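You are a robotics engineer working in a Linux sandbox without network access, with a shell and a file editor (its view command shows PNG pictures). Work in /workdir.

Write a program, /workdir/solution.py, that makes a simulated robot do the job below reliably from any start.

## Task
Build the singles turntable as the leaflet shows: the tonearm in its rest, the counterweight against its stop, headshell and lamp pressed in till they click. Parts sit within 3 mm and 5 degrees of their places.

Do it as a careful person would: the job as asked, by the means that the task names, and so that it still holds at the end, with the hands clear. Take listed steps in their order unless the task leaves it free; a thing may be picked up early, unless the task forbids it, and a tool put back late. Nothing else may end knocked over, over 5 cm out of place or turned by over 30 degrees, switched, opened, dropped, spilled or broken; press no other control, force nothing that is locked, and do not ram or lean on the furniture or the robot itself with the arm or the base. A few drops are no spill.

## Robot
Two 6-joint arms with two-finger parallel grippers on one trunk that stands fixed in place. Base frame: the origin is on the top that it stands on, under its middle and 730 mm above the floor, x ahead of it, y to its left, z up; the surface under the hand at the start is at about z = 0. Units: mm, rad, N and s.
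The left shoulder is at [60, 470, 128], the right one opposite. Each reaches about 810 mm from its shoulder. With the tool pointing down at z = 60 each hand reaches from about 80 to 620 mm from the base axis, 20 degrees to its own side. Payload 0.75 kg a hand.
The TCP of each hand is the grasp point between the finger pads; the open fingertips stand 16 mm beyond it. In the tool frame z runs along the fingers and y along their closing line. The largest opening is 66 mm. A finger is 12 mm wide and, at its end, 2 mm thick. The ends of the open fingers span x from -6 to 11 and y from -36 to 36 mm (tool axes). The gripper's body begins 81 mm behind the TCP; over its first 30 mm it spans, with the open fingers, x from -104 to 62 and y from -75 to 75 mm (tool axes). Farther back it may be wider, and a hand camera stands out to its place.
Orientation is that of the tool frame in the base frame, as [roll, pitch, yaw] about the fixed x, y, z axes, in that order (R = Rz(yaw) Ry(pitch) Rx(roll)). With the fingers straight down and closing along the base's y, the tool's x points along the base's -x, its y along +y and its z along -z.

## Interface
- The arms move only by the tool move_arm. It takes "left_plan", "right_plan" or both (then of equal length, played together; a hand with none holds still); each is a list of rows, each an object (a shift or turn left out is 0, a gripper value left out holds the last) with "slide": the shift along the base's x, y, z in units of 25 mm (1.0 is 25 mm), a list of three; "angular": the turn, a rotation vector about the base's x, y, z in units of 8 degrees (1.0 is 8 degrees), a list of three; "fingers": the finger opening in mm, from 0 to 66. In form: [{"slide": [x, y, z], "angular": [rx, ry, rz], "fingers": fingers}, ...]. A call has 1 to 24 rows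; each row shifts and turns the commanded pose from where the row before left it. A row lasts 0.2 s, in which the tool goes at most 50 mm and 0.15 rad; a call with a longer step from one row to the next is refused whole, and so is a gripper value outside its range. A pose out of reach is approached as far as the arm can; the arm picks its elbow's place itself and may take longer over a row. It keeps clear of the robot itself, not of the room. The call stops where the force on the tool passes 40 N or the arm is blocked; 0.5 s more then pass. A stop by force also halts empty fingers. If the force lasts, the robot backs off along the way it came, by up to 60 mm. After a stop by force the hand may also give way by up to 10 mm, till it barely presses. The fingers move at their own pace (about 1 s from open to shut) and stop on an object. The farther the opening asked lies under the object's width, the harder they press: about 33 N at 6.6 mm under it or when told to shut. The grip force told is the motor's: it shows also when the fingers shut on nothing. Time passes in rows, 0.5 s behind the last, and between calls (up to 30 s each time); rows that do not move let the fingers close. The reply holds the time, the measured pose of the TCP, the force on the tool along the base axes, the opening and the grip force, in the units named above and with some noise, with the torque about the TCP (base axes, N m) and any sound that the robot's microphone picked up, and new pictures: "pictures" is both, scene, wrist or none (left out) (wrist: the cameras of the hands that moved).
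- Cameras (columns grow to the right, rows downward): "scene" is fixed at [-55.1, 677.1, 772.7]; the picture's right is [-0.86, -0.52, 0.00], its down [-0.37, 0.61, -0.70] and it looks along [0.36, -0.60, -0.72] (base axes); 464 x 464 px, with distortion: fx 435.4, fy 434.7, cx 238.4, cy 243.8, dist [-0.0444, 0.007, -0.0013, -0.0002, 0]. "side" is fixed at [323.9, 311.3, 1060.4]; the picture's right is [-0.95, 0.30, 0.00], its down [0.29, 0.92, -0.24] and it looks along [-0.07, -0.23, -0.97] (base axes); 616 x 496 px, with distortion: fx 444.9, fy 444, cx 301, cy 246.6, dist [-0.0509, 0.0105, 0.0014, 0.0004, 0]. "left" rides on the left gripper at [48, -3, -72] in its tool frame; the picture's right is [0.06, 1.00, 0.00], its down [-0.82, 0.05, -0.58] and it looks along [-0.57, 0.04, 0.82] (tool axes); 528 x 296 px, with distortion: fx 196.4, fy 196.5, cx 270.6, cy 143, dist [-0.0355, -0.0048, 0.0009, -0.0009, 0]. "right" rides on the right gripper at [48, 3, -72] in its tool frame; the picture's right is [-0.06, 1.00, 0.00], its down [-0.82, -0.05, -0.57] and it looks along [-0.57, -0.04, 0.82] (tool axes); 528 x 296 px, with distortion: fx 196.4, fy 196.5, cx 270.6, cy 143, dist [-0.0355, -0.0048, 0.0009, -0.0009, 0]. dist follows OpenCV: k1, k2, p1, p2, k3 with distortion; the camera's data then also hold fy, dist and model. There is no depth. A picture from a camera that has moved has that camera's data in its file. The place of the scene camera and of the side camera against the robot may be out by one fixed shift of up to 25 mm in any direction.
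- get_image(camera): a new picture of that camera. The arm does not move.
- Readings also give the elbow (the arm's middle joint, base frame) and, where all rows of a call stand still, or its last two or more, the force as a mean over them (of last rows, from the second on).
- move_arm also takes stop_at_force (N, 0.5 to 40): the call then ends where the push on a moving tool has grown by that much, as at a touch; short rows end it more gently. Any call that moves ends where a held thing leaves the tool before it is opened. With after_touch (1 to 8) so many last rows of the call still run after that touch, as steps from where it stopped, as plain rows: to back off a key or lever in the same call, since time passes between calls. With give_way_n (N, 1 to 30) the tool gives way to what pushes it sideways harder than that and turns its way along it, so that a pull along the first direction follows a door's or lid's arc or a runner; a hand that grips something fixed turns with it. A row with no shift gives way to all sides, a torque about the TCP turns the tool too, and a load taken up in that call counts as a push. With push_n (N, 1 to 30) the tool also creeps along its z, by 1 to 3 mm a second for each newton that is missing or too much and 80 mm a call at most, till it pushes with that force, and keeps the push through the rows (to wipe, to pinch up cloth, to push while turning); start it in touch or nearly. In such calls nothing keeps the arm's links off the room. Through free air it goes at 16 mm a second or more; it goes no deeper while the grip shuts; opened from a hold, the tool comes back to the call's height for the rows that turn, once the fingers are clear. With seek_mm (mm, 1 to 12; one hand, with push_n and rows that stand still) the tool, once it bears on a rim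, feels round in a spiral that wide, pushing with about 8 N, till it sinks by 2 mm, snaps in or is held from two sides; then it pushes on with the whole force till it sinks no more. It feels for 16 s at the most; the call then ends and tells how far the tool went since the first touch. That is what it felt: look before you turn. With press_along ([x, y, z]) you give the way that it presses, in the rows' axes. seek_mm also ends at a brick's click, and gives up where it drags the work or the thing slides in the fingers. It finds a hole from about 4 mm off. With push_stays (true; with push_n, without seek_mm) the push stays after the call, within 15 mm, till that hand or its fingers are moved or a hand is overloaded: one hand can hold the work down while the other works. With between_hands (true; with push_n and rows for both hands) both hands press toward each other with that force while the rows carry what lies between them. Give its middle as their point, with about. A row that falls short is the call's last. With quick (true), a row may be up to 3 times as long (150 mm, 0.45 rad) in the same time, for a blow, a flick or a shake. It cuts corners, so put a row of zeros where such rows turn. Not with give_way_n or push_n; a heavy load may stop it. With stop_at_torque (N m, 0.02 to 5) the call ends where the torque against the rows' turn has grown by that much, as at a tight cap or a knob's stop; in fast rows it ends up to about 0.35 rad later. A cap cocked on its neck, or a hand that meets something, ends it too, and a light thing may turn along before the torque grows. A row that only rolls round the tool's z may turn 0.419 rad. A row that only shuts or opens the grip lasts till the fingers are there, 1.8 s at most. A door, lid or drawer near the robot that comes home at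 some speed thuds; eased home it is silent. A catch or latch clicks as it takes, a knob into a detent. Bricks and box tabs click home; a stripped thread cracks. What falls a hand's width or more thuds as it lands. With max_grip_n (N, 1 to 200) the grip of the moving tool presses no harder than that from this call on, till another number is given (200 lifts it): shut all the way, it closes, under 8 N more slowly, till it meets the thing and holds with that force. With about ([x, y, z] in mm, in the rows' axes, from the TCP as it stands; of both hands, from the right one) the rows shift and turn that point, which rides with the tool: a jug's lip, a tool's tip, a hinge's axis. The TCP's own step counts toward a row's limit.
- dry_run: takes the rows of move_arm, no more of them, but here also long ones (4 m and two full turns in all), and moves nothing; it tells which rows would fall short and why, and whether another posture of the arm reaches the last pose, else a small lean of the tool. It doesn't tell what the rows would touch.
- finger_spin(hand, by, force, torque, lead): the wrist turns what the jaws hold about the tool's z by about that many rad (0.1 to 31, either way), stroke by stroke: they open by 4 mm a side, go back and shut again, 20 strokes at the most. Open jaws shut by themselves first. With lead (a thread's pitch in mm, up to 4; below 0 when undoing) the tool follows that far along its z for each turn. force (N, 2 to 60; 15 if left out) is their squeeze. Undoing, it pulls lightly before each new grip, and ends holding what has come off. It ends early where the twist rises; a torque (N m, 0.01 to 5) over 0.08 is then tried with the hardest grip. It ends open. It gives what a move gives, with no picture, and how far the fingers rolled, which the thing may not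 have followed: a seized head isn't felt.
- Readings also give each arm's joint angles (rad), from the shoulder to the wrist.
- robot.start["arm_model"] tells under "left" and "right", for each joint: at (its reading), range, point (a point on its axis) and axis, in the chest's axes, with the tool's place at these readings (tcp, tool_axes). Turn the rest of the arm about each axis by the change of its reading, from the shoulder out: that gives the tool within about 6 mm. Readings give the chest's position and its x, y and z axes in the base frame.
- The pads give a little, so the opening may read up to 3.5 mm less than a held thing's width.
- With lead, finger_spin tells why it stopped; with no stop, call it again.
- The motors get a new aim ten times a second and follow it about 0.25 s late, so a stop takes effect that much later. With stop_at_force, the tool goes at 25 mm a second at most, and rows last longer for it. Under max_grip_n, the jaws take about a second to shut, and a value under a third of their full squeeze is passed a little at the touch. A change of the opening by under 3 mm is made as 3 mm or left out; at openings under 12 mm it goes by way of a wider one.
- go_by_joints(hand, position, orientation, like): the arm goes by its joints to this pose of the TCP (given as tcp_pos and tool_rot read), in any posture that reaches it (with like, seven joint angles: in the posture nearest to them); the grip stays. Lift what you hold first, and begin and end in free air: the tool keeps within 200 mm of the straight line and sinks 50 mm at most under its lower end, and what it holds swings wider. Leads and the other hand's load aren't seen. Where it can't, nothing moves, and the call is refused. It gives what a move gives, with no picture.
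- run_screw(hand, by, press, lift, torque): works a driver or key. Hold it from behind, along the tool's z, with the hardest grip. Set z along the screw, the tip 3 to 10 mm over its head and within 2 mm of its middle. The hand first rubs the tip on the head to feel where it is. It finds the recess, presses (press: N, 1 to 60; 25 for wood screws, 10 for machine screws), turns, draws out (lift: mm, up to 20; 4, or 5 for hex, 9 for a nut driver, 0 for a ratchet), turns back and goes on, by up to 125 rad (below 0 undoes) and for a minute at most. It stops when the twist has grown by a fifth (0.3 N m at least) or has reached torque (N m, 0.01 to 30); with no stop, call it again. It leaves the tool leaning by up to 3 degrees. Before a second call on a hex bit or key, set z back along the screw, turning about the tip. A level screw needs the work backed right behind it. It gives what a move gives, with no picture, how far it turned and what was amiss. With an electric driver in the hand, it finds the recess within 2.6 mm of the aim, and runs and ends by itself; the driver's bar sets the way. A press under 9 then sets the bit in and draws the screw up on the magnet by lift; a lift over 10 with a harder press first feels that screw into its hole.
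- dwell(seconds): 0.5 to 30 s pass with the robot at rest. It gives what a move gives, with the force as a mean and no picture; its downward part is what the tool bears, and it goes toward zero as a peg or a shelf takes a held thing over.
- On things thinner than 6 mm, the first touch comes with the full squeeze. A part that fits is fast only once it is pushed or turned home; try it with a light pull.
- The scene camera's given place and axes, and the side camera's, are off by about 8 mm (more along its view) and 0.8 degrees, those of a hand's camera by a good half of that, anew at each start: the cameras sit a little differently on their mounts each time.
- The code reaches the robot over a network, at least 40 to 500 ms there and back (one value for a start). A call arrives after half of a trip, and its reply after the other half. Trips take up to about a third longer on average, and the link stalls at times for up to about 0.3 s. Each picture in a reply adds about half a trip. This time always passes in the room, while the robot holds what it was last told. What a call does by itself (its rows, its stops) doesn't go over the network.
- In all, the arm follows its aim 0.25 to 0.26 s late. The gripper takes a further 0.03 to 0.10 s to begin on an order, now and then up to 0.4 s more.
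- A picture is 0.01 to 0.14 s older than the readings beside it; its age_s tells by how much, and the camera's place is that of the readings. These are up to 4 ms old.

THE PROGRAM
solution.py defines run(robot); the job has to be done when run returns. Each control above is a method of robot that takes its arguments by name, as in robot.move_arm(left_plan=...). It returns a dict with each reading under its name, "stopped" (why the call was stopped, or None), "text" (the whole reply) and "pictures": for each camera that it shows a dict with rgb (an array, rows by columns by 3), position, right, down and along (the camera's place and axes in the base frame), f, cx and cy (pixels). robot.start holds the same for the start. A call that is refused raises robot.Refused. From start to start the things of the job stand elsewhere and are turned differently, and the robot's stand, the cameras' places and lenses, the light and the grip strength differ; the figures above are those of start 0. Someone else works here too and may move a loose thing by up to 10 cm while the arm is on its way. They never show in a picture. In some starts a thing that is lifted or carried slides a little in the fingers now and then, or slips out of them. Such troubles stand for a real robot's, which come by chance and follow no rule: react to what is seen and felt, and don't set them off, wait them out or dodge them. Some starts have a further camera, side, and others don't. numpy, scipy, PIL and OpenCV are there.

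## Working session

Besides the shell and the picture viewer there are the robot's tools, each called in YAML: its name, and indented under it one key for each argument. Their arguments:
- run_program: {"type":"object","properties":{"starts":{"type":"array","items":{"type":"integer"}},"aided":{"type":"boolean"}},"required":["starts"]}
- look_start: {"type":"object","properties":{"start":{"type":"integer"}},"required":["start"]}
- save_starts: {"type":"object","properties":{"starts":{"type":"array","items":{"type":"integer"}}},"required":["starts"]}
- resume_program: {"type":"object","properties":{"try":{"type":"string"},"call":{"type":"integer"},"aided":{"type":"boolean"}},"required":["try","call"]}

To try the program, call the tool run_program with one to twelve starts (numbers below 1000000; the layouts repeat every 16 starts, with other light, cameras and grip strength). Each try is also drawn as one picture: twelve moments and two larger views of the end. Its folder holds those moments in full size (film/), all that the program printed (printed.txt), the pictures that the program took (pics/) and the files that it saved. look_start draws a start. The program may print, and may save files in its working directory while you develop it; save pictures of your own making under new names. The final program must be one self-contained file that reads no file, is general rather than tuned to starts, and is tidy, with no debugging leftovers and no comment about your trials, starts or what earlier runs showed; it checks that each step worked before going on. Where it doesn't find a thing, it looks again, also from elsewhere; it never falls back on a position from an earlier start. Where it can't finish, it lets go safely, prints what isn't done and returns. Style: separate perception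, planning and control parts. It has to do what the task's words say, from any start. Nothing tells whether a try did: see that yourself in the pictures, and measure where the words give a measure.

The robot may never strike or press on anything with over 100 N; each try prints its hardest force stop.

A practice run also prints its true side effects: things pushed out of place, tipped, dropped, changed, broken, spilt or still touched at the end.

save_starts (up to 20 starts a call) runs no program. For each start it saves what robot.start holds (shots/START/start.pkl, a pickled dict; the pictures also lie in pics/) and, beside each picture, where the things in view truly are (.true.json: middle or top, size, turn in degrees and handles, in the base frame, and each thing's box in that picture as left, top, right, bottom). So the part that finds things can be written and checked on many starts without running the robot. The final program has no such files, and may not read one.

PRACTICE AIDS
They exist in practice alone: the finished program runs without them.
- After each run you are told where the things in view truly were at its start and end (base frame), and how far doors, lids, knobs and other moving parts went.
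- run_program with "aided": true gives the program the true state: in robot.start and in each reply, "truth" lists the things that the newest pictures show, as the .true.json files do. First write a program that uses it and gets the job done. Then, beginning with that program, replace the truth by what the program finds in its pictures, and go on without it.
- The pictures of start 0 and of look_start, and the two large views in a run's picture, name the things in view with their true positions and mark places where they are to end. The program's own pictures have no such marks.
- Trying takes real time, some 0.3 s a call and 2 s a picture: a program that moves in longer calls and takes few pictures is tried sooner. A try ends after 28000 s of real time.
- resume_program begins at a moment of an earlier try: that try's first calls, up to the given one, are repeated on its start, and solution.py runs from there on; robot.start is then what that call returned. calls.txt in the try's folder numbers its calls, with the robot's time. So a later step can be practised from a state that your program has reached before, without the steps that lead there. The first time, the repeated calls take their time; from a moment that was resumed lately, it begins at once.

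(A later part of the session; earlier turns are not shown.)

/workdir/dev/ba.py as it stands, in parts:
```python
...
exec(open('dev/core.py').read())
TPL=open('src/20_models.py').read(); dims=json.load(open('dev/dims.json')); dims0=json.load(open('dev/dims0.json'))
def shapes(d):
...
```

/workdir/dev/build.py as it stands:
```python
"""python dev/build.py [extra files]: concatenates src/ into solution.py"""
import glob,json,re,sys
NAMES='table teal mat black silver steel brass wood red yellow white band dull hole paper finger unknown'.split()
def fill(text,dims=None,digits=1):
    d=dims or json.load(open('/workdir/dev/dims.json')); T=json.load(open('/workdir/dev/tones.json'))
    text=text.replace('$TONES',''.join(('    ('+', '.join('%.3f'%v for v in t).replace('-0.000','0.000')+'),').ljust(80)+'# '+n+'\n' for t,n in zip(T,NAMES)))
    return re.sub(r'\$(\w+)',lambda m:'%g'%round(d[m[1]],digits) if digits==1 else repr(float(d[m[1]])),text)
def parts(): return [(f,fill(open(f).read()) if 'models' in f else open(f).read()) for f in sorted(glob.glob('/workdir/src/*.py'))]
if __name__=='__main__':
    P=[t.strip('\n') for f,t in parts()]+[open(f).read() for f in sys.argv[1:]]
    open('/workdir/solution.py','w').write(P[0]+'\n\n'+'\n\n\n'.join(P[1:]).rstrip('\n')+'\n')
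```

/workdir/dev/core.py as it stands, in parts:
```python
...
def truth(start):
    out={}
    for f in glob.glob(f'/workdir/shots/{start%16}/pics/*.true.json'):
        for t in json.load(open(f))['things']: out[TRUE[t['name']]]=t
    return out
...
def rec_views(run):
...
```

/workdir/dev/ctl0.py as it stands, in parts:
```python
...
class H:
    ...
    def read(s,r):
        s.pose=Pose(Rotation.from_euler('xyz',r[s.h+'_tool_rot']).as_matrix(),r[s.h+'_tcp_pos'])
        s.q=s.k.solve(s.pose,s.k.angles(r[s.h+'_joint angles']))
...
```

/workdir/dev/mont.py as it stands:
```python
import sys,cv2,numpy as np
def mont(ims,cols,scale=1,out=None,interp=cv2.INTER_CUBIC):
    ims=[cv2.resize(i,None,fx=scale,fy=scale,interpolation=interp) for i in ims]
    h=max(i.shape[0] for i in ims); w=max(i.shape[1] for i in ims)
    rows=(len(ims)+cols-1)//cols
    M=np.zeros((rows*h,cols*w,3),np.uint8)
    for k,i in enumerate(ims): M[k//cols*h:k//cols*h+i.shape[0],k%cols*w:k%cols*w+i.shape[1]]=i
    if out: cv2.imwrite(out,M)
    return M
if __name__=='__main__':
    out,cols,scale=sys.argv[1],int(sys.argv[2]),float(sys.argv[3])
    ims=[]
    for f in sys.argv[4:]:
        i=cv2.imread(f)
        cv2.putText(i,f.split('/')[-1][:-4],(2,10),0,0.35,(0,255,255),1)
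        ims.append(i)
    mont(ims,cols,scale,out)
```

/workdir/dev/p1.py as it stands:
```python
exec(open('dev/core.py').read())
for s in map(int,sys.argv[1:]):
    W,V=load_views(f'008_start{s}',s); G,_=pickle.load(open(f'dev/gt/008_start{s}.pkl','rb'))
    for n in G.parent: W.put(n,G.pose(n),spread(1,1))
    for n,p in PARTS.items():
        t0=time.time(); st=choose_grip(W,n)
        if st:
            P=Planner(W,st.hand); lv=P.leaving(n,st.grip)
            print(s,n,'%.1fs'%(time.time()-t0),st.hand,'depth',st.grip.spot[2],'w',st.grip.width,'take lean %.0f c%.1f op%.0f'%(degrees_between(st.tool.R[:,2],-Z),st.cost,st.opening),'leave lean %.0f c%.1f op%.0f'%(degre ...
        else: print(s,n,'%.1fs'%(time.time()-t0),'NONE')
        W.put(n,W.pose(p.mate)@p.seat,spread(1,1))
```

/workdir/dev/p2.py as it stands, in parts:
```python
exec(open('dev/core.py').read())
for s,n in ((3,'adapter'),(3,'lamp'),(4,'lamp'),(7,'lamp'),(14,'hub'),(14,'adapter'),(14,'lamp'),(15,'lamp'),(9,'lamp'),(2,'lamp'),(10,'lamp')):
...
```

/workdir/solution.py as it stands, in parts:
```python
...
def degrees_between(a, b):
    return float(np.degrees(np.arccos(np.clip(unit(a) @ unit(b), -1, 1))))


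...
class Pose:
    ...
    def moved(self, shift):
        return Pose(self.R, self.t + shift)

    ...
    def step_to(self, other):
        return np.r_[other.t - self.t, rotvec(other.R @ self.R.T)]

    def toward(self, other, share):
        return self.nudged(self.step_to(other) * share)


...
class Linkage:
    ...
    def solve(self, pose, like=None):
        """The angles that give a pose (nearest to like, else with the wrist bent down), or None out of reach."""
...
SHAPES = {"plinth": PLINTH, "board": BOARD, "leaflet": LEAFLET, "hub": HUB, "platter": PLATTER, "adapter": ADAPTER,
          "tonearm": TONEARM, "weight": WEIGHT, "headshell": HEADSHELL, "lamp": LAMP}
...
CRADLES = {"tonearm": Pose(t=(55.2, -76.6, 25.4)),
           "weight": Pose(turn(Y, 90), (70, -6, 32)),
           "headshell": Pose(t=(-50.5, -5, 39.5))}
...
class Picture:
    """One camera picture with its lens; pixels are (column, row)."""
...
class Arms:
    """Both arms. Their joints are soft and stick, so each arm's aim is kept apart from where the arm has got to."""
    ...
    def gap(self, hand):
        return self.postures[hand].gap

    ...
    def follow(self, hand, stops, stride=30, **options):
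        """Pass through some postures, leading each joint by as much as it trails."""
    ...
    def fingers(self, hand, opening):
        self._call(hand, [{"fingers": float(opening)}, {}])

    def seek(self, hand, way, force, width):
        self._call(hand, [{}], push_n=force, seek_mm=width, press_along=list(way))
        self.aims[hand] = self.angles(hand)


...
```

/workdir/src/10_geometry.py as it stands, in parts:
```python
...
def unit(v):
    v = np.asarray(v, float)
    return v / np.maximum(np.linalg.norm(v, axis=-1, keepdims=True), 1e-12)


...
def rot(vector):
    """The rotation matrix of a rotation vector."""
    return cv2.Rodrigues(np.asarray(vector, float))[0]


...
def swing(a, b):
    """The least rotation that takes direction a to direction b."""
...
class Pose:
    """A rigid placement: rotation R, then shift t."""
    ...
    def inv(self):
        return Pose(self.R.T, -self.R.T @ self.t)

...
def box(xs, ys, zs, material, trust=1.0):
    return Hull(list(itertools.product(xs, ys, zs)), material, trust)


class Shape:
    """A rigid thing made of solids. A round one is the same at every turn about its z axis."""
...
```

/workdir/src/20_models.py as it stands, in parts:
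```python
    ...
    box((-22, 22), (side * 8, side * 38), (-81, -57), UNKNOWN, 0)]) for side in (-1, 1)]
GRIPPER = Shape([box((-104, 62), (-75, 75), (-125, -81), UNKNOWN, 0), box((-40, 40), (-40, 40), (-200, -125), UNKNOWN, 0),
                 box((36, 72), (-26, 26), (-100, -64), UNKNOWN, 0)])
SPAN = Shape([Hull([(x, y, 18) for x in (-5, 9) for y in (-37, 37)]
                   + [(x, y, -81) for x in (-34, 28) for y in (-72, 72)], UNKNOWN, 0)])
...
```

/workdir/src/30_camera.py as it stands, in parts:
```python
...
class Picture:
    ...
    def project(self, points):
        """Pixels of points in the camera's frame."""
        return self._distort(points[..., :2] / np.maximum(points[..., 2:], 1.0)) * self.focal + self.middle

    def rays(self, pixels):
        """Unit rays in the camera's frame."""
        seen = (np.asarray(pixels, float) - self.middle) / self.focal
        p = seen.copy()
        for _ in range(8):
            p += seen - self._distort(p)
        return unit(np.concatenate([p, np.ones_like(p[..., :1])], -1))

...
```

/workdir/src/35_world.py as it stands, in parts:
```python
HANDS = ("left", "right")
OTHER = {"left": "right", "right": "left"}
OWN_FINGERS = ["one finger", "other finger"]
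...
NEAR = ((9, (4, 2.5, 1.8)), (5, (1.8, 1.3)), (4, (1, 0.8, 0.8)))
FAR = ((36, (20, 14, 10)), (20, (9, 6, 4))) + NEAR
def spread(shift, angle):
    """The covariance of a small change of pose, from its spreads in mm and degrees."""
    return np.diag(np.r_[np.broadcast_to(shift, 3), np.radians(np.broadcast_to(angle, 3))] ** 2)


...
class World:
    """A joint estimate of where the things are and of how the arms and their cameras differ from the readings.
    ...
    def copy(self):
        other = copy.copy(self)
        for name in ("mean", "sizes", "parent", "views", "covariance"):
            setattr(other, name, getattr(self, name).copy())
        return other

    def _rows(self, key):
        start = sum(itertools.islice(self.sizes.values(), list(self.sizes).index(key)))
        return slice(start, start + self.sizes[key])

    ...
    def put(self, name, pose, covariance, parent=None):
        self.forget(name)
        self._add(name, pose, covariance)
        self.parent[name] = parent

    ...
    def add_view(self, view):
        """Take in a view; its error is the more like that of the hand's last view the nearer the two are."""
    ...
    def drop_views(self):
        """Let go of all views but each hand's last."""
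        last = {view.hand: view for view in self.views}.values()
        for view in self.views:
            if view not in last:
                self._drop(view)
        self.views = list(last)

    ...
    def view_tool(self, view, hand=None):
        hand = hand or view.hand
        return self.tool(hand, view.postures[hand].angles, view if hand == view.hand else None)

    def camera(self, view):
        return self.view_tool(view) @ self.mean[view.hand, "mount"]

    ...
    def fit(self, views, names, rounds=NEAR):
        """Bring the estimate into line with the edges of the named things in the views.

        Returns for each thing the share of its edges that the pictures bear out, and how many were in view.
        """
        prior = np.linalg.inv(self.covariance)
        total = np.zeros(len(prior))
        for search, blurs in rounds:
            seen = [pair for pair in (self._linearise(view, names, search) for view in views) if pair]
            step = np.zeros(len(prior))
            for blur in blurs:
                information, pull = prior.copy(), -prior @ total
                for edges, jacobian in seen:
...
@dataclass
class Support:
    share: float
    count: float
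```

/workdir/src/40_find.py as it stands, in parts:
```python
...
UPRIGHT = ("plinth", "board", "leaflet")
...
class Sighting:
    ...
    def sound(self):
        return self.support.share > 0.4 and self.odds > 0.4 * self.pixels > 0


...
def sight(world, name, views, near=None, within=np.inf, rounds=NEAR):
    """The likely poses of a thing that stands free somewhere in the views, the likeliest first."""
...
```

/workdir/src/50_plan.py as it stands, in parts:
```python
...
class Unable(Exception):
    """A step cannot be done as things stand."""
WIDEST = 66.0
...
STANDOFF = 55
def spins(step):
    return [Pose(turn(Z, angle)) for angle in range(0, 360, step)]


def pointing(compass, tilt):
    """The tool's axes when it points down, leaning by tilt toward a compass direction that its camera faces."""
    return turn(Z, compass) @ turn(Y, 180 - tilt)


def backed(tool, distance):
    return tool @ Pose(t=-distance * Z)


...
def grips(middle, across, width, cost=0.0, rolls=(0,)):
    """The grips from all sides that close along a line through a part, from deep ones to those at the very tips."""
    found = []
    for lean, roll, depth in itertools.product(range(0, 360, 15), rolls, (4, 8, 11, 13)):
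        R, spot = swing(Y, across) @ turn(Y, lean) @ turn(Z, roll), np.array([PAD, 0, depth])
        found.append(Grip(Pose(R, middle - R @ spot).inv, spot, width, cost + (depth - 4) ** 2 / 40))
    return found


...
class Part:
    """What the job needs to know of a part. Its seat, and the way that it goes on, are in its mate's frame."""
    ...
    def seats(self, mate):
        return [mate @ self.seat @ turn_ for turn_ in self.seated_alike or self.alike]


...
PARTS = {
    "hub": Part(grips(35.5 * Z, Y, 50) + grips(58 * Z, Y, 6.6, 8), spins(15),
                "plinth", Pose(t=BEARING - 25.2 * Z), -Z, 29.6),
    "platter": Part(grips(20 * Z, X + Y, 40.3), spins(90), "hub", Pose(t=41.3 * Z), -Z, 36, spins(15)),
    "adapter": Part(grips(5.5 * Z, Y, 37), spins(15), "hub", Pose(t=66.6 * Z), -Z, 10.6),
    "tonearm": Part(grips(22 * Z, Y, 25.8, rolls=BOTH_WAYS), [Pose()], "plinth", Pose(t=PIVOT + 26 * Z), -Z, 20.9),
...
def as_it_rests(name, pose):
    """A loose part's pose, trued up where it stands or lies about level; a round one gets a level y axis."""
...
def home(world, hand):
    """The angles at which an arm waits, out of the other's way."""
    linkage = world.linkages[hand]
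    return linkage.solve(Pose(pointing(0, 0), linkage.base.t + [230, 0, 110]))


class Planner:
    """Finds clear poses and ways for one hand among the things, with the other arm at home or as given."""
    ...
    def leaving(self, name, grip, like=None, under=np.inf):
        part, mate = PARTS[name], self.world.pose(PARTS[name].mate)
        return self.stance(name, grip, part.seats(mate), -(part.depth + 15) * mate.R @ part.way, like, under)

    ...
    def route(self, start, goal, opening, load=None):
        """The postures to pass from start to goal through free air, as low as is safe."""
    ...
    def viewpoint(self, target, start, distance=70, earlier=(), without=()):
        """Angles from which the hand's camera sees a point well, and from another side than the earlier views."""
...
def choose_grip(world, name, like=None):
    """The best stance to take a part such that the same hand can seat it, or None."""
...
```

View /workdir/pics/m.png

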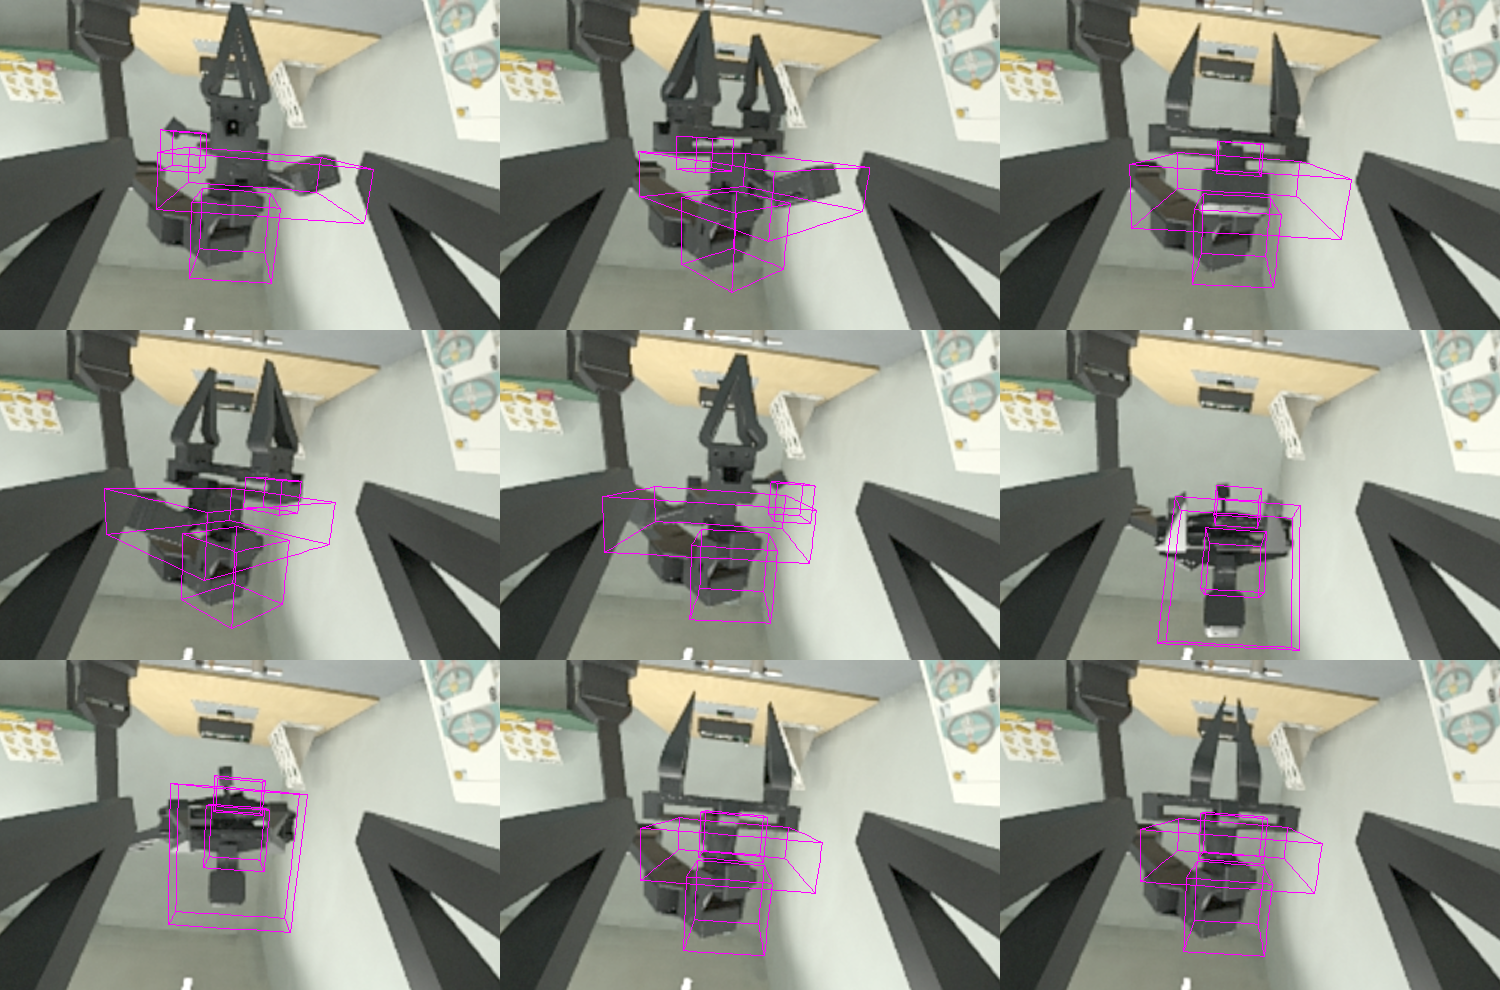

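```bash
cd /workdir && cat > dev/v9.py <<'EOF'
exec(open('dev/core.py').read())
W,V=rec_views('011_start2'); ims=[]
tips={0:[(233,5)],2:[(199,26),(277,35)],7:[(193,32),(270,42)],4:[(238,24)],6:[]}
for k,plane in ((0,0),(4,0),(7,1),(6,2)):
    v=V[k]; W.add_view(v); C=W.camera(v); T=W.view_tool(v,'right')
    C=C@Pose(rot([0.0,0.0,0.0]))
    if tips[k]:
        u=(np.array(tips[k])+[160,0])/1.5; 
        P=np.array([[2.2,s*33.8,16] for s in (-1,1)]); P=C.inv(T(P))
        want=v.picture.rays(u).mean(0); have=unit(P.mean(0)) if len(u)==2 else unit(P[np.argmin(P[:,2])])
        fix=swing(want,have)
    C=C@Pose(fix)
    a,b=np.meshgrid(np.arange(-130,130,.5),np.arange(-200,30,.5) if plane<2 else np.arange(-130,100,.5))
    P=np.stack([[a,0*a,b],[0*a,a,b],[b,a,0*a-90]][plane],-1)
    u=v.picture.project(C.inv(T(P.reshape(-1,3)))).reshape(*a.shape,2).astype(np.float32)
    im=cv2.remap(v.picture.rgb[:,:,::-1].copy(),u,None,cv2.INTER_CUBIC); im=(255*(np.clip(im,0,255)/255)**0.6).astype(np.uint8)
    for g in range(-120,130,20): cv2.line(im,(int((g+130)*2),0),(int((g+130)*2),460),(255,0,255) if g==0 else (255,200,0),1); cv2.putText(im,str(g),(int((g+130)*2)-14,10),0,.33,(0,0,255))
    b0=b[0,0]
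    for g in range(int(b0)//20*20+20,int(b[-1,0]),20): cv2.line(im,(0,int((g-b0)*2)),(520,int((g-b0)*2)),(255,0,255) if g==0 else (255,200,0),1); cv2.putText(im,str(g),(0,int((g-b0)*2)),0,.33,(0,0,255))
    ims.append(im)
mont(ims,2,1,'pics/m.png')
EOF
python dev/v9.py
```

```text
(no output)
```

View /workdir/pics/m.png

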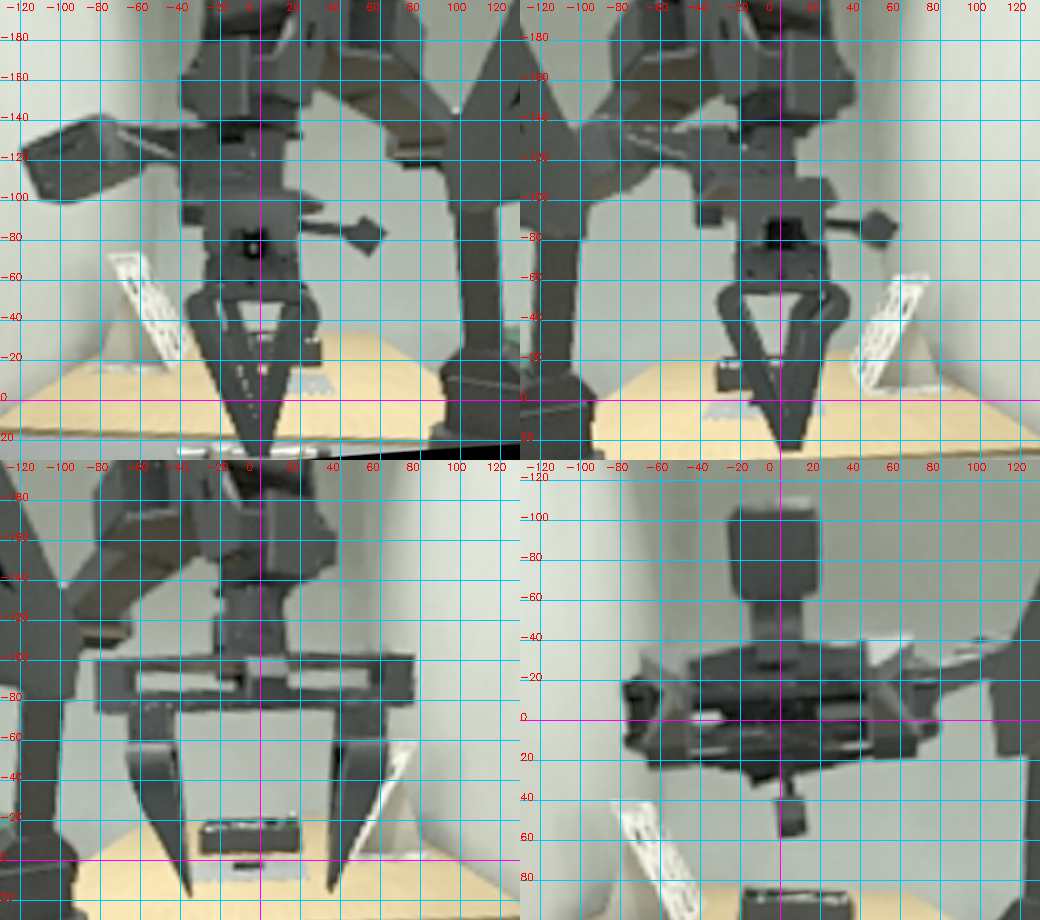

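```bash
cd /workdir && python - <<'EOF'
s=open('src/20_models.py').read()
old=s[s.index("GRIPPER = Shape("):s.index("SPAN = Shape(")]
new='''GRIPPER = Shape([box((-38, 28), (-77, 77), (-106, -76), UNKNOWN, 0), box((20, 63), (-13, 13), (-94, -70), UNKNOWN, 0),
                 box((-118, -36), (-26, 26), (-144, -96), UNKNOWN, 0), box((-42, 42), (-42, 42), (-215, -106), UNKNOWN, 0)])
'''
s=s.replace(old,new); open('src/20_models.py','w').write(s)
s=open('src/50_plan.py').read()
s=s.replace("itertools.product(range(0, 360, 15), rolls,","itertools.product(range(0, 360, 10), rolls,")
s=s.replace("Part(grips(5.5 * Z, Y, 37), spins(15)","Part(grips(5.5 * Z, Y, 37) + grips(7.5 * Z, Y, 37, 1.5), spins(15)")
open('src/50_plan.py','w').write(s)
EOF
export OMP_NUM_THREADS=1 OPENBLAS_NUM_THREADS=1; timeout 550 python dev/p1.py 3 2 4 9 > /tmp/a.txt 2>&1 & timeout 550 python dev/p1.py 7 10 14 15 > /tmp/b.txt 2>&1; wait; cat /tmp/a.txt /tmp/b.txt | grep -v "platter\|tonearm\|weight\|headshell" | cut -c1-110
```

```text
3 hub 3.5s left depth 11.0 w 50 take lean 10 c0.6 op66 leave lean 10 c0.2 op66
3 adapter 13.5s right depth 13.0 w 37 take lean 30 c2.6 op55 leave lean 30 c3.4 op55
3 lamp 10.3s right depth 13.0 w 14 take lean 25 c6.9 op23 leave lean 70 c17.2 op23
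2 hub 2.8s right depth 11.0 w 50 take lean 0 c0.0 op66 leave lean 0 c0.0 op66
2 adapter 0.1s NONE
2 lamp 4.5s right depth 13.0 w 14 take lean 30 c2.9 op32 leave lean 60 c8.6 op32
4 hub 1.8s right depth 11.0 w 50 take lean 10 c0.2 op66 leave lean 10 c0.2 op66
4 adapter 13.6s right depth 13.0 w 37 take lean 17 c0.8 op55 leave lean 20 c1.6 op55
4 lamp 7.8s left depth 13.0 w 14 take lean 50 c8.3 op32 leave lean 40 c4.0 op32
9 hub 2.1s right depth 11.0 w 50 take lean 0 c0.0 op66 leave lean 0 c0.0 op66
9 adapter 13.4s right depth 13.0 w 37 take lean 24 c1.3 op55 leave lean 10 c0.5 op55
9 lamp 8.8s right depth 13.0 w 14 take lean 18 c5.4 op23 leave lean 80 c21.0 op32
7 hub 2.4s right depth 11.0 w 50 take lean 10 c0.2 op66 leave lean 10 c0.2 op66
7 adapter 10.4s right depth 13.0 w 37 take lean 21 c1.4 op55 leave lean 20 c2.0 op55
7 lamp 3.3s NONE
10 hub 1.8s right depth 11.0 w 50 take lean 9 c0.4 op66 leave lean 20 c1.0 op66
10 adapter 17.5s left depth 13.0 w 37 take lean 10 c0.5 op55 leave lean 10 c0.5 op55
10 lamp 7.3s left depth 11.0 w 14 take lean 40 c7.7 op23 leave lean 50 c6.6 op32
14 hub 0.7s NONE
14 adapter 9.0s right depth 13.0 w 37 take lean 30 c2.5 op55 leave lean 30 c3.5 op55
14 lamp 7.0s NONE
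15 hub 5.8s right depth 11.0 w 50 take lean 27 c1.8 op66 leave lean 30 c2.2 op66
15 adapter 12.9s right depth 13.0 w 37 take lean 21 c0.9 op55 leave lean 10 c0.5 op55
15 lamp 9.1s right depth 13.0 w 14 take lean 10 c1.7 op23 leave lean 80 c20.8 op32
```

```bash
cd /workdir && python - <<'EOF'
s=open('src/35_world.py').read()
s=s.replace('''    def _rows(self, key):''','''    def adopt(self, other):
        vars(self).update(vars(other.copy()))

    def _rows(self, key):''')
open('src/35_world.py','w').write(s)
s=open('src/35_world.py').read()
s=s.replace('''class Support:
    share: float
    count: float
''','''class Support:
    """The share of a thing's edges that the pictures bear out, and how many were in view."""
    share: float
    count: float

    @property
    def denies(self):
        return self.count > 15 and self.share < 0.3


def observe(world, view, without=()):
    """Take in a view and tell how it bears out each thing. A thing that it denies is left as it was."""
    def attempt(names, rounds):
        trial = world.copy()
        return trial, trial.fit([view], names + OWN_FINGERS, rounds)

    def matched(result):
        return sum(each.share * each.count for each in result[1].values())

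    world.add_view(view)
    names, rounds = [name for name in world.parent if name not in without], NEAR
    best = attempt(names, NEAR)
    if matched(best) < 0.55 * sum(each.count for each in best[1].values()):
        wide = attempt(names, FAR[1:])
        if matched(wide) > 1.1 * matched(best):
            best, rounds = wide, FAR[1:]
    support = best[1]
    if any(support[name].denies for name in names):
        best = attempt([name for name in names if not support[name].denies], rounds)
    world.adopt(best[0])
    return support
''').replace('''        """Bring the estimate into line with the edges of the named things in the views.

        Returns for each thing the share of its edges that the pictures bear out, and how many were in view.
        """''','''        """Bring the estimate into line with the edges of the named things in the views, and tell each one's support."""''')
open('src/35_world.py','w').write(s)
s=open('src/40_find.py').read()
s=s.replace("self.odds > 0.4 * self.pixels > 0","self.odds > 0.1 * self.pixels > 0")
open('src/40_find.py','w').write(s)
EOF
cat > src/70_job.py <<'EOF'
# ======================================================================================
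# The job
# ======================================================================================

def miss_weights(way, along, leaning, twisting):
    """Weights that count a shift across a way in full, and the shift along it and the turns as given, per degree."""
    axial = np.outer(way, way)
    across = np.eye(3) - axial
    return block_diag(across + along * axial, np.degrees(leaning * across + twisting * axial))


class Job:
    def __init__(self, robot):
        self.arms = Arms(robot)
        mounts = {hand: self.arms.told[hand].inv @ Picture(robot.start["pictures"][hand]).told for hand in HANDS}
        self.world = World(self.arms.linkages, mounts)

    # ---- moving

    def tool(self, hand):
        return self.world.tool(hand, self.arms.angles(hand))

    def load(self, hand):
        for name, parent in self.world.parent.items():
            if parent == hand:
                return SHAPES[name], self.world.mean[name]
        return None

    def angles_for(self, hand, tool):
        angles = self.world.angles_for(hand, tool, self.arms.angles(hand))
        if angles is None:
            raise Unable("a pose is out of reach")
        return angles

    def travel(self, hand, goal):
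        """Take an arm through free air to a posture; an idle other arm first goes home."""
        arms, other = self.arms, OTHER[hand]
        if not self.load(other) and np.abs(arms.angles(other) - home(self.world, other)).max() > 0.1:
            self._travel(other, home(self.world, other))
        self._travel(hand, goal)

    def _travel(self, hand, goal):
        arms = self.arms
        planner = Planner(self.world, hand, arms.postures[OTHER[hand]])
        stops = planner.route(arms.angles(hand), goal, arms.gap(hand), self.load(hand))
        if arms.follow(hand, stops) or np.abs(arms.angles(hand) - goal).max() > 0.08:
            raise Unable(f"the {hand} arm was stopped on its way")

    def slide(self, hand, tool, **options):
        """Move a hand in a straight line, and tell why it stopped early, if it did."""
        start = self.tool(hand)
        count = 1 + int(np.linalg.norm(tool.t - start.t) / 18)
        stops = [self.angles_for(hand, start.toward(tool, (step + 1) / count)) for step in range(count)]
        return self.arms.follow(hand, stops, 20, **options)

    def move(self, hand, tool):
        """Move a hand straight to a pose that is near, and else by a planned way."""
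        step = self.tool(hand).step_to(tool)
        if np.linalg.norm(step[:3]) < STANDOFF and np.linalg.norm(step[3:]) < 0.15:
            if self.slide(hand, tool):
                raise Unable(f"the {hand} arm was stopped on its way")
        else:
            self.travel(hand, self.world.angles_for(hand, tool))

    def settle(self, hand, tool, point, weights, tolerance):
        return self.arms.settle(hand, self.angles_for(hand, tool), point, weights, tolerance)

    # ---- looking

    def look(self, hand, without=()):
        return observe(self.world, self.arms.view(hand), without)

    def sweep(self):
        """Pictures of the whole work area from above; one with the fingers half shut shows where each camera sits."""
        views = []
        for hand, side in (("right", -1), ("left", 1)):
            for y, tilt, opening in ((540, 0, WIDEST), (380, 0, 25), (220, 0, WIDEST), (115, 15, WIDEST)):
                self.travel(hand, self.arms.linkages[hand].solve(Pose(pointing(-90 * side, tilt), (290, side * y, 260))))
                if abs(self.arms.gap(hand) - opening) > 5:
                    self.arms.fingers(hand, opening)
                views.append(self.arms.view(hand))
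        return views

    def survey(self):
        world, views = self.world, self.sweep()
        for view in views:
            world.add_view(view)
        world.fit(views, OWN_FINGERS, FAR[1:])
        for name in ("plinth", "board", "leaflet", "platter", "hub", "adapter", "lamp"):
            found = sight(world, name, views, rounds=FAR if name in UPRIGHT else FAR[1:] if name == "platter" else NEAR)
            if found and found[0].sound:
                world.adopt(found[0].world)
            if name == "board":
                for part, cradle in CRADLES.items():
                    world.put(part, world.pose("board") @ cradle, spread(2, 2))
                world.fit(views, list(CRADLES))

    def look_around(self, target, without, count=2):
        """Pictures of a spot from close by and from different sides."""
        views, hands = [], HANDS
        for _ in range(count):
            earlier = [self.world.camera(view).t for view in views]
            options = {hand: Planner(self.world, hand).viewpoint(target, self.arms.angles(hand), 70, earlier, without)
                       for hand in hands}
            hand = min(options, key=lambda hand: options[hand][1])
            if options[hand][0] is None:
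                break
            self.travel(hand, options[hand][0])
            self.look(hand, without)
            views.append(self.world.views[-1])
            hands = [hand]
        return views

    def locate(self, name):
        world = self.world
        world.drop_views()
        if name not in world.parent:
            raise Unable(f"the {name} is not to be seen")
        centre = world.pose(name)(SHAPES[name].centre)
        found = sight(world, name, self.look_around(centre, [name]), centre, 60)
        if not found or not found[0].sound:
            raise Unable(f"the {name} is not to be seen")
        world.adopt(found[0].world)

    # ---- handling

    def take(self, name):
        world, arms = self.world, self.arms
        stance = choose_grip(world, name)
        if not stance:
            raise Unable(f"the {name} lies where no hand can take it")
        hand, grip = stance.hand, stance.grip
        for standoff in (STANDOFF, 22):
            self.move(hand, backed(stance.tool, standoff))
            if abs(arms.gap(hand) - stance.opening) > 2:
                arms.fingers(hand, stance.opening)
            if self.look(hand)[name].denies:
                raise Unable(f"the {name} is no longer where it was")
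            pose = as_it_rests(name, world.pose(name))
            stance.tool = nearest_tool([pose @ each for each in PARTS[name].alike], grip.held, stance.tool)
        self.slide(hand, stance.tool)
        self.settle(hand, stance.tool, grip.spot, miss_weights(stance.tool.R[:, 1], 0.6, 0.4, 0.4), 1.5)
        arms.fingers(hand, 0)
        off = self.tool(hand).inv(stance.tool(grip.spot)) - grip.spot
        world.drop_views()
        world.put(name, grip.held.moved(off * [1, 0, 1]), spread((1.5, 0.5, 1.5), (2, 4, 2)), hand)
        self.slide(hand, self.tool(hand).moved(45 * Z))
        self.look(hand)
        return stance

    def present(self, name, stance):
        world, part, hand = self.world, PARTS[name], stance.hand
        stance = Planner(world, hand).leaving(name, stance.grip)
        for before, looks in ((15, True), (4, True), (2.5, False)):
            mate = world.pose(part.mate)
            way = mate.R @ part.way
            stance.tool = nearest_tool(part.seats(mate), world.mean[name], stance.tool)
            tool = stance.tool.moved(-(part.depth + before) * way)
            if looks:
                self.move(hand, tool)
                self.look(hand)
            else:
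                self.settle(hand, tool, world.mean[name].t,
                            miss_weights(way, 0.3, 0.6, 0 if len(part.seats(mate)) > 1 else 1), 0.8)
        return stance, way

    def insert(self, name, stance, way):
        self.arms.seek(stance.hand, way, 8, 4)

    def leave(self, name, stance):
        world, hand = self.world, stance.hand
        pose = self.tool(hand) @ world.mean[name]
        self.arms.fingers(hand, stance.opening)
        world.drop_views()
        world.put(name, world.pose("plinth").inv @ pose, spread(2, 2), "plinth")
        self.slide(hand, backed(self.tool(hand), STANDOFF))
        self.look(hand)

    def fit(self, name):
        self.locate(name)
        stance, way = self.present(name, self.take(name))
        self.insert(name, stance, way)
        self.leave(name, stance)

    def build(self):
        self.survey()
        for name in PARTS:
            self.fit(name)


def run(robot):
    Job(robot).build()
EOF
cat >> src/50_plan.py <<'EOF'


def nearest_tool(poses, held, like):
    """The tool's pose for that one of a part's like poses which needs the least turn from an earlier choice."""
    return min((pose @ held.inv for pose in poses), key=lambda tool: np.linalg.norm(tool.R - like.R))
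EOF
cat > dev/trace.py <<'EOF'
# dev harness: records calls, traces job steps, replays an earlier record before going live
import pickle as _pickle, traceback as _tb, time as _time, json as _json, os as _os
np.set_printoptions(precision=1,suppress=True,linewidth=220)
_TRUE={'spoked platter':'platter','spindle hub':'hub','tonearm':'tonearm','centre adapter':'adapter','counterweight':'weight','headshell':'headshell','stylus lamp':'lamp','turntable plinth':'plinth','parts board':'board','turntable leaflet':'leaflet'}
class Done(BaseException): pass
class Rec:
    def __init__(s,robot,old=None):
        s.robot=robot; s.old=old or []; s.start=old[0][2] if old else robot.start; s.Refused=robot.Refused if robot else ValueError
        s.log=[('start',{},s.start)]; s.notes=[]; s.depth=0; s.t0=_time.time(); s.truth={}; s.snaps=[]
    def __getattr__(s,n):
        def g(**k):
            if len(s.log)<len(s.old):
                n0,k0,r=s.old[len(s.log)]
                if n0!=n or set(k0)!=set(k): raise Done(f'replay differs at {len(s.log)}: {n0} {set(k0)} / {n} {set(k)}')
            elif s.robot is None: raise Done('end of record')
            else:
                try: r=getattr(s.robot,n)(**k)
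                except s.Refused as e: r=('refused',str(e))
            s.log.append((n,k,r))
            if isinstance(r,tuple): s.note('REFUSED',r[1][:200]); raise s.Refused(r[1])
            for t in r.get('truth') or []: s.truth[_TRUE.get(t['name'],t['name'])]=t
            lines=[l for l in r.get('text','').split('\n') if l and not l.startswith(('time_s','left_','right_','chest','truth'))]
            if n!='get_image' and (lines or r.get('stopped')): s.note('>>',r.get('stopped') or '',' | '.join(lines)[:400])
            return r
        return g
    def note(s,*a):
        line=f'{len(s.log)-1:4d} '+' '*s.depth+' '.join(str(x) for x in a); s.notes.append(line)
        if s.robot is None and _os.environ.get('V'): print(line,flush=True)
    def save(s):
        for n,k,r in s.log:
            if isinstance(r,dict):
                for p in r.get('pictures',{}).values(): p['rgb']=np.asarray(p['rgb'],np.uint8)
        _pickle.dump((s.log,s.notes),open('rec.pkl','wb')); open('notes.txt','w').write('\n'.join(s.notes)+'\n')
REC=None; JOB=None
def _short(v):
    if isinstance(v,Stance): return f"<{v.hand} w{v.grip.width:g} d{v.grip.spot[2]:g} lean{degrees_between(v.tool.R[:,2],-Z):.0f} op{v.opening:.0f} c{v.cost:.1f}>"
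    if isinstance(v,(float,np.floating)): return f'{v:.2f}'
    if isinstance(v,tuple): return ' '.join(map(_short,v))
    if isinstance(v,(str,int,bool,np.bool_)): return str(v)
    if isinstance(v,dict) and v and isinstance(next(iter(v.values())),Support): return ' '.join(f'{k[:4]}{s.share*100:.0f}/{s.count:.0f}'+'!'*int(s.denies) for k,s in v.items() if s.count>8 and k not in OWN_FINGERS)
    if isinstance(v,list) and v and isinstance(v[0],Sighting): return ' '.join(f'[m{f.merit:.0f} s{f.support.share:.2f}/{f.support.count:.0f} o{f.odds/max(f.pixels,1):.1f}]' for f in v[:3])
    return ''
def _where(name):
    W=JOB.world
    if name not in W.parent: return '-'
    P=JOB.tool(W.parent[name])@W.mean[name] if W.parent[name] in HANDS else W.pose(name); c=P(SHAPES[name].centre)
    out=f'{name} at {c} tilt {degrees_between(P.R[:,2],Z):.1f}'
    if name in REC.truth: t=REC.truth[name]; out+=f" true-est {np.array(t['centre'])-c} tilt {t['tilt']} yaw {t['yaw']}"
    return out
def _trace(owner,name,enter=False,after=None):
    f=owner[name] if isinstance(owner,dict) else getattr(owner,name,None)
    if f is None: return
    def g(*a,**k):
        label=name+' '+' '.join(x for x in a if isinstance(x,str)); t=_time.time()
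        if enter: REC.note(label,f'({_time.time()-REC.t0:.0f}s)'); REC.depth+=1
        try: r=f(*a,**k)
        except Unable as e: REC.note('UNABLE',label,':',e); raise
        finally: REC.depth-=enter
        extra=after(a,r) if after else ''
        if not enter or _short(r) or extra: REC.note('='+label,_short(r),extra,f'{_time.time()-t:.0f}s' if _time.time()-t>5 and not enter else '')
        return r
    if isinstance(owner,dict): owner[name]=g
    else: setattr(owner,name,g)
def _held(a,r):
    W=JOB.world; n=[n for n,p in W.parent.items() if p==a[1]]
    if len(REC.log)>=len(REC.old): REC.snaps.append(None)
    return '' if not n else f'| held {W.mean[n[0]].t} ax {W.mean[n[0]].R[:,2]*57.3} gap {JOB.arms.gap(a[1])} | '+_where(n[0])
def _off(a,r):
    name,st,way=a[1:4]; d=st.tool.inv; W=JOB.world; P=JOB.tool(st.hand)@W.mean[name]; Q=st.tool@W.mean[name]; s=Q.step_to(P)
    return f'off {s[:3]} {np.degrees(s[3:])} force {JOB.arms.reply[st.hand+"_ft_force"]} gap {JOB.arms.gap(st.hand)}'
exec(open('/workdir/dev/hooks.py').read())
_run=run
def run(robot,old=None):
    global REC
    cfg=_json.load(open('/workdir/dev/cfg.json')) if robot else {}
    if cfg.get('resume'): old=_pickle.load(open(f"/workdir/runs/{cfg['resume']}/rec.pkl",'rb'))[0][:cfg['call']+1]
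    REC=Rec(robot,old); init=Job.__init__
    def grab(s,r):
        global JOB; JOB=s; init(s,r)
    Job.__init__=grab
    try: _run(REC)
    except Done as e: print(e)
    except Exception: REC.note(_tb.format_exc()[-900:]); print(_tb.format_exc()[-600:])
    Job.__init__=init
    if robot: REC.save()
EOF
cat > dev/hooks.py <<'EOF'
for _n in ('survey','fit'): _trace(Job,_n,True)
for _n in ('locate','take','leave'): _trace(Job,_n,True,lambda a,r:_where(a[1]))
_trace(Job,'present',True,lambda a,r:_off((0,a[1],*r),r)); _trace(Job,'insert',True,_off)
_trace(Job,'look',False,_held); _trace(Job,'settle'); _trace(globals(),'sight'); _trace(globals(),'choose_grip')
EOF
echo '{}' > dev/cfg.json; python dev/build.py dev/trace.py && python -c "import ast;ast.parse(open('solution.py').read())"
```

```text
(no output)
```

run_program:
  starts: [4]
  aided: true

```text
start 4: the program ran to its end; ended at 194 s after 103 calls; force stops 0; side effects: none; picture: runs/012_start4/film.png
truly, at the start (base frame, mm): spoked platter middle [334.0, 333.0, 12.0], turned -16.0 degrees; spindle hub middle [358.0, -218.0, 55.0], turned 4.0 degrees; tonearm middle [341.0, -366.0, 45.0], turned -98.0 degrees; centre adapter middle [216.0, -185.0, 17.0], turned -43.0 degrees; counterweight middle [402.0, -305.0, 32.0], turned -98.0 degrees; headshell middle [262.0, -285.0, 35.0], turned -98.0 degrees; stylus lamp middle [291.0, -246.0, 24.0], turned -144.0 degrees; turntable plinth middle [275.0, 50.0, 54.0], turned -90.0 degrees; parts board middle [334.0, -290.0, 31.0], turned -98.0 degrees; turntable leaflet middle [615.0, 52.0, 133.0], turned -91.0 degrees
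truly, at the end (base frame, mm): spoked platter middle [279.0, 91.0, 66.0], turned -49.0 degrees; spindle hub middle [280.0, 90.0, 61.0], turned 43.0 degrees; tonearm middle [341.0, -366.0, 45.0], turned -98.0 degrees; centre adapter middle [216.0, -185.0, 17.0], turned -43.0 degrees; counterweight middle [402.0, -305.0, 32.0], turned -98.0 degrees; headshell middle [262.0, -285.0, 35.0], turned -98.0 degrees; stylus lamp middle [291.0, -246.0, 24.0], turned -144.0 degrees; parts board middle [334.0, -290.0, 31.0], turned -98.0 degrees; turntable plinth middle [275.0, 50.0, 54.0], turned -90.0 degrees

    Job(robot).build()
    ~~~~~~~~~~~~~~~~^^
  File "solution.py", line 1842, in build
    self.fit(name)
    ~~~~~~~~^^^^^^
  File "solution.py", line 1904, in g
    try: r=f(*a,**k)
           ~^^^^^^^^
  File "solution.py", line 1835, in fit
    stance, way = self.present(name, self.take(name))
                                     ~~~~~~~~~^^^^^^
  File "solution.py", line 1904, in g
    try: r=f(*a,**k)
           ~^^^^^^^^
  File "solution.py", line 1785, in take
    raise Unable(f"the {name} lies where no hand can take it")
<run_path>.Unable: the adapter lies where no hand can take it
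```

```bash
cd /workdir && cat runs/012_start4/notes.txt | cut -c1-330 | head -75
```

```text
   0 survey  (0s)
   1  >>  left joints allow a turn about the tool's z of: [2.967, -2.967]
   2  >>  right joints allow a turn about the tool's z of: [4.887, -1.047]
   4  >>  right joints allow a turn about the tool's z of: [4.189, -1.745]
   5  >>  right joints allow a turn about the tool's z of: [4.189, -1.745]
   7  >>  right joints allow a turn about the tool's z of: [3.665, -2.269]
   8  >>  right joints allow a turn about the tool's z of: [3.665, -2.269]
  10  >>  right joints allow a turn about the tool's z of: [3.665, -2.269]
  12  >>  right joints allow a turn about the tool's z of: [2.967, -2.967]
  13  >>  left joints allow a turn about the tool's z of: [1.047, -4.887]
  15  >>  left joints allow a turn about the tool's z of: [1.745, -4.189]
  16  >>  left joints allow a turn about the tool's z of: [1.745, -4.189]
  18  >>  left joints allow a turn about the tool's z of: [2.269, -3.665]
  19  >>  left joints allow a turn about the tool's z of: [2.269, -3.665]
  21  >>  left joints allow a turn about the tool's z of: [2.269, -3.665]
  22  =sight plinth [m10893 s0.74/1245 o2.9] [m10891 s0.74/1246 o2.9] [m10884 s0.74/1246 o2.9]  9s
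  22  =sight board [m4051 s0.67/412 o2.2] [m3972 s0.55/428 o2.2] [m3275 s0.29/395 o1.8]  7s
  22  =sight leaflet [m2808 s0.75/63 o1.1] [m2808 s0.75/63 o1.1] [m2807 s0.75/63 o1.1]  8s
  22  =sight platter [m349 s0.78/552 o0.4] [m348 s0.78/549 o0.4] [m343 s0.77/549 o0.4]  7s
  22  =sight hub [m294 s0.75/225 o2.0] [m294 s0.74/225 o2.0] [m294 s0.74/225 o2.0]  6s
  22  =sight adapter [m86 s0.63/119 o1.6] [m78 s0.59/106 o1.6] [m78 s0.58/105 o1.6]  6s
  22  =sight lamp [m81 s0.69/197 o0.9] [m80 s0.69/193 o0.8] [m79 s0.68/194 o0.8]  6s
  22 fit hub (87s)
  22  locate hub (87s)
  23   >>  left joints allow a turn about the tool's z of: [2.967, -2.967]
  24   >>  right joints allow a turn about the tool's z of: [2.793, -3.142]
  25   =look right plin82/10 boar78/86 tone76/46 weig82/48 leaf71/13  
  26   >>  right joints allow a turn about the tool's z of: [5.236, -0.873]
  27   =look right plin77/63 boar77/48 tone75/28 head56/31 adap55/20 lamp72/54  
  27   =sight hub [m823 s0.79/200 o2.4] [m822 s0.78/200 o2.4] [m822 s0.78/200 o2.4]  
  27  =locate hub  hub at [ 359.9 -223.5   55.4] tilt 0.4 true-est [-1.9  5.5 -0.4] tilt 0 yaw 4.0 
  27  take hub (126s)
  27   =choose_grip hub <right w50 d11 lean10 op66 c0.2>  
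  28   >>  right joints allow a turn about the tool's z of: [2.793, -3.142]
  29   =look right boar79/94 tone73/45 weig83/50 leaf64/14 hub76/101  
  30   >>  right joints allow a turn about the tool's z of: [2.793, -3.142]
  31   =look right boar79/118 tone65/11 weig81/54 leaf68/14 hub74/132  
  32   >>  right joints allow a turn about the tool's z of: [2.793, -3.142]
  33   >>  right joints allow a turn about the tool's z of: [2.793, -3.142]
  34   >>  right joints allow a turn about the tool's z of: [2.793, -3.142]
  35   >>  right joints allow a turn about the tool's z of: [2.793, -3.142]
  36   >>  right joints allow a turn about the tool's z of: [2.793, -3.142]
  37   >>  right joints allow a turn about the tool's z of: [2.793, -3.142]
  38   >>  right joints allow a turn about the tool's z of: [2.793, -3.142]
  39   >>  right joints allow a turn about the tool's z of: [2.793, -3.142]
  40   >>  right joints allow a turn about the tool's z of: [2.793, -3.142]
  40   =settle right 2.77  7s
  41   >>  right joints allow a turn about the tool's z of: [2.793, -3.142]
  42   >>  right joints allow a turn about the tool's z of: [2.793, -3.142]
  43   =look right boar82/70 tone74/31 weig82/52 leaf65/13 hub75/156 | held [ 5.5  0.3 44.3] ax [-10.   -0.5 -56.4] gap 48.6 | hub at [ 356.6 -227.4   95.5] tilt 1.7 true-est [-1.6  5.4 -0.5] tilt 1 yaw 5.0 
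  43  =take hub <right w50 d11 lean10 op66 c0.2> hub at [ 356.6 -227.4   95.5] tilt 1.7 true-est [-1.6  5.4 -0.5] tilt 1 yaw 5.0 
  43  present hub (154s)
  44   >>  right joints allow a turn about the tool's z of: [3.142, -2.793]
  45   =look right plin77/140 plat80/181 hub75/155 | held [ 5.5  0.2 44.3] ax [-10.   -0.4 -56.4] gap 48.2 | hub at [279.8  83.9  90.3] tilt 1.2 true-est [-3.8  4.1 -0.3] tilt 1 yaw 45.0 
  46   >>  right joints allow a turn about the tool's z of: [3.142, -2.793]
  47   =look right plin72/138 plat81/172 hub74/154 | held [ 5.5  0.1 44.3] ax [-10.   -0.3 -56.4] gap 48.2 | hub at [283.6  90.6  96.8] tilt 1.7 true-est [-3.6  4.4 -0.8] tilt 3 yaw 44.0 
  48   >>  right joints allow a turn about the tool's z of: [3.142, -2.793]
  49   >>  right joints allow a turn about the tool's z of: [3.142, -2.793]
  50   >>  right joints allow a turn about the tool's z of: [3.142, -2.793]
  51   >>  right joints allow a turn about the tool's z of: [3.142, -2.793]
  52   >>  right joints allow a turn about the tool's z of: [3.142, -2.793]
  53   >>  right joints allow a turn about the tool's z of: [3.142, -2.793]
  54   >>  right joints allow a turn about the tool's z of: [3.142, -2.793]
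  55   >>  right joints allow a turn about the tool's z of: [3.142, -2.793]
  55   =settle right 4.61  13s
  55  =present hub <right w50 d11 lean10 op66 c0.2>  off [-1.1 -3.5 21.4] [-0.3  0.4  1.7] force [5.3, 15.8, 12.7] gap 48.2 
  55  insert hub (177s)
  56   >> stopped in row 1 (right hand): it sank and bears again, or is held from two sides; the commanded pose is now the measured one right joints allow a turn about the tool's z of: [3.142, -2.793] | the right tool went since the first touch: [0.7, 2.3, -6.8] | stopped in row 1 (right hand): it sank and bears again, or is hel
  56  =insert hub  off [-0.4 -2.1 14.4] [-1.1  0.6  1.5] force [-1.1, -0.6, -1.1] gap 48.2 
  56  leave hub (192s)
  57   >>  right joints allow a turn about the tool's z of: [3.142, -2.793]
  58   >>  right joints allow a turn about the tool's z of: [3.142, -2.793]
  59   =look right plin83/119 plat80/183 hub65/97  
  59  =leave hub  hub at [283.9  84.6  65.4] tilt 2.1 true-est [-3.9  5.4 -4.4] tilt 0 yaw 43.0 
  59 fit platter (197s)
```

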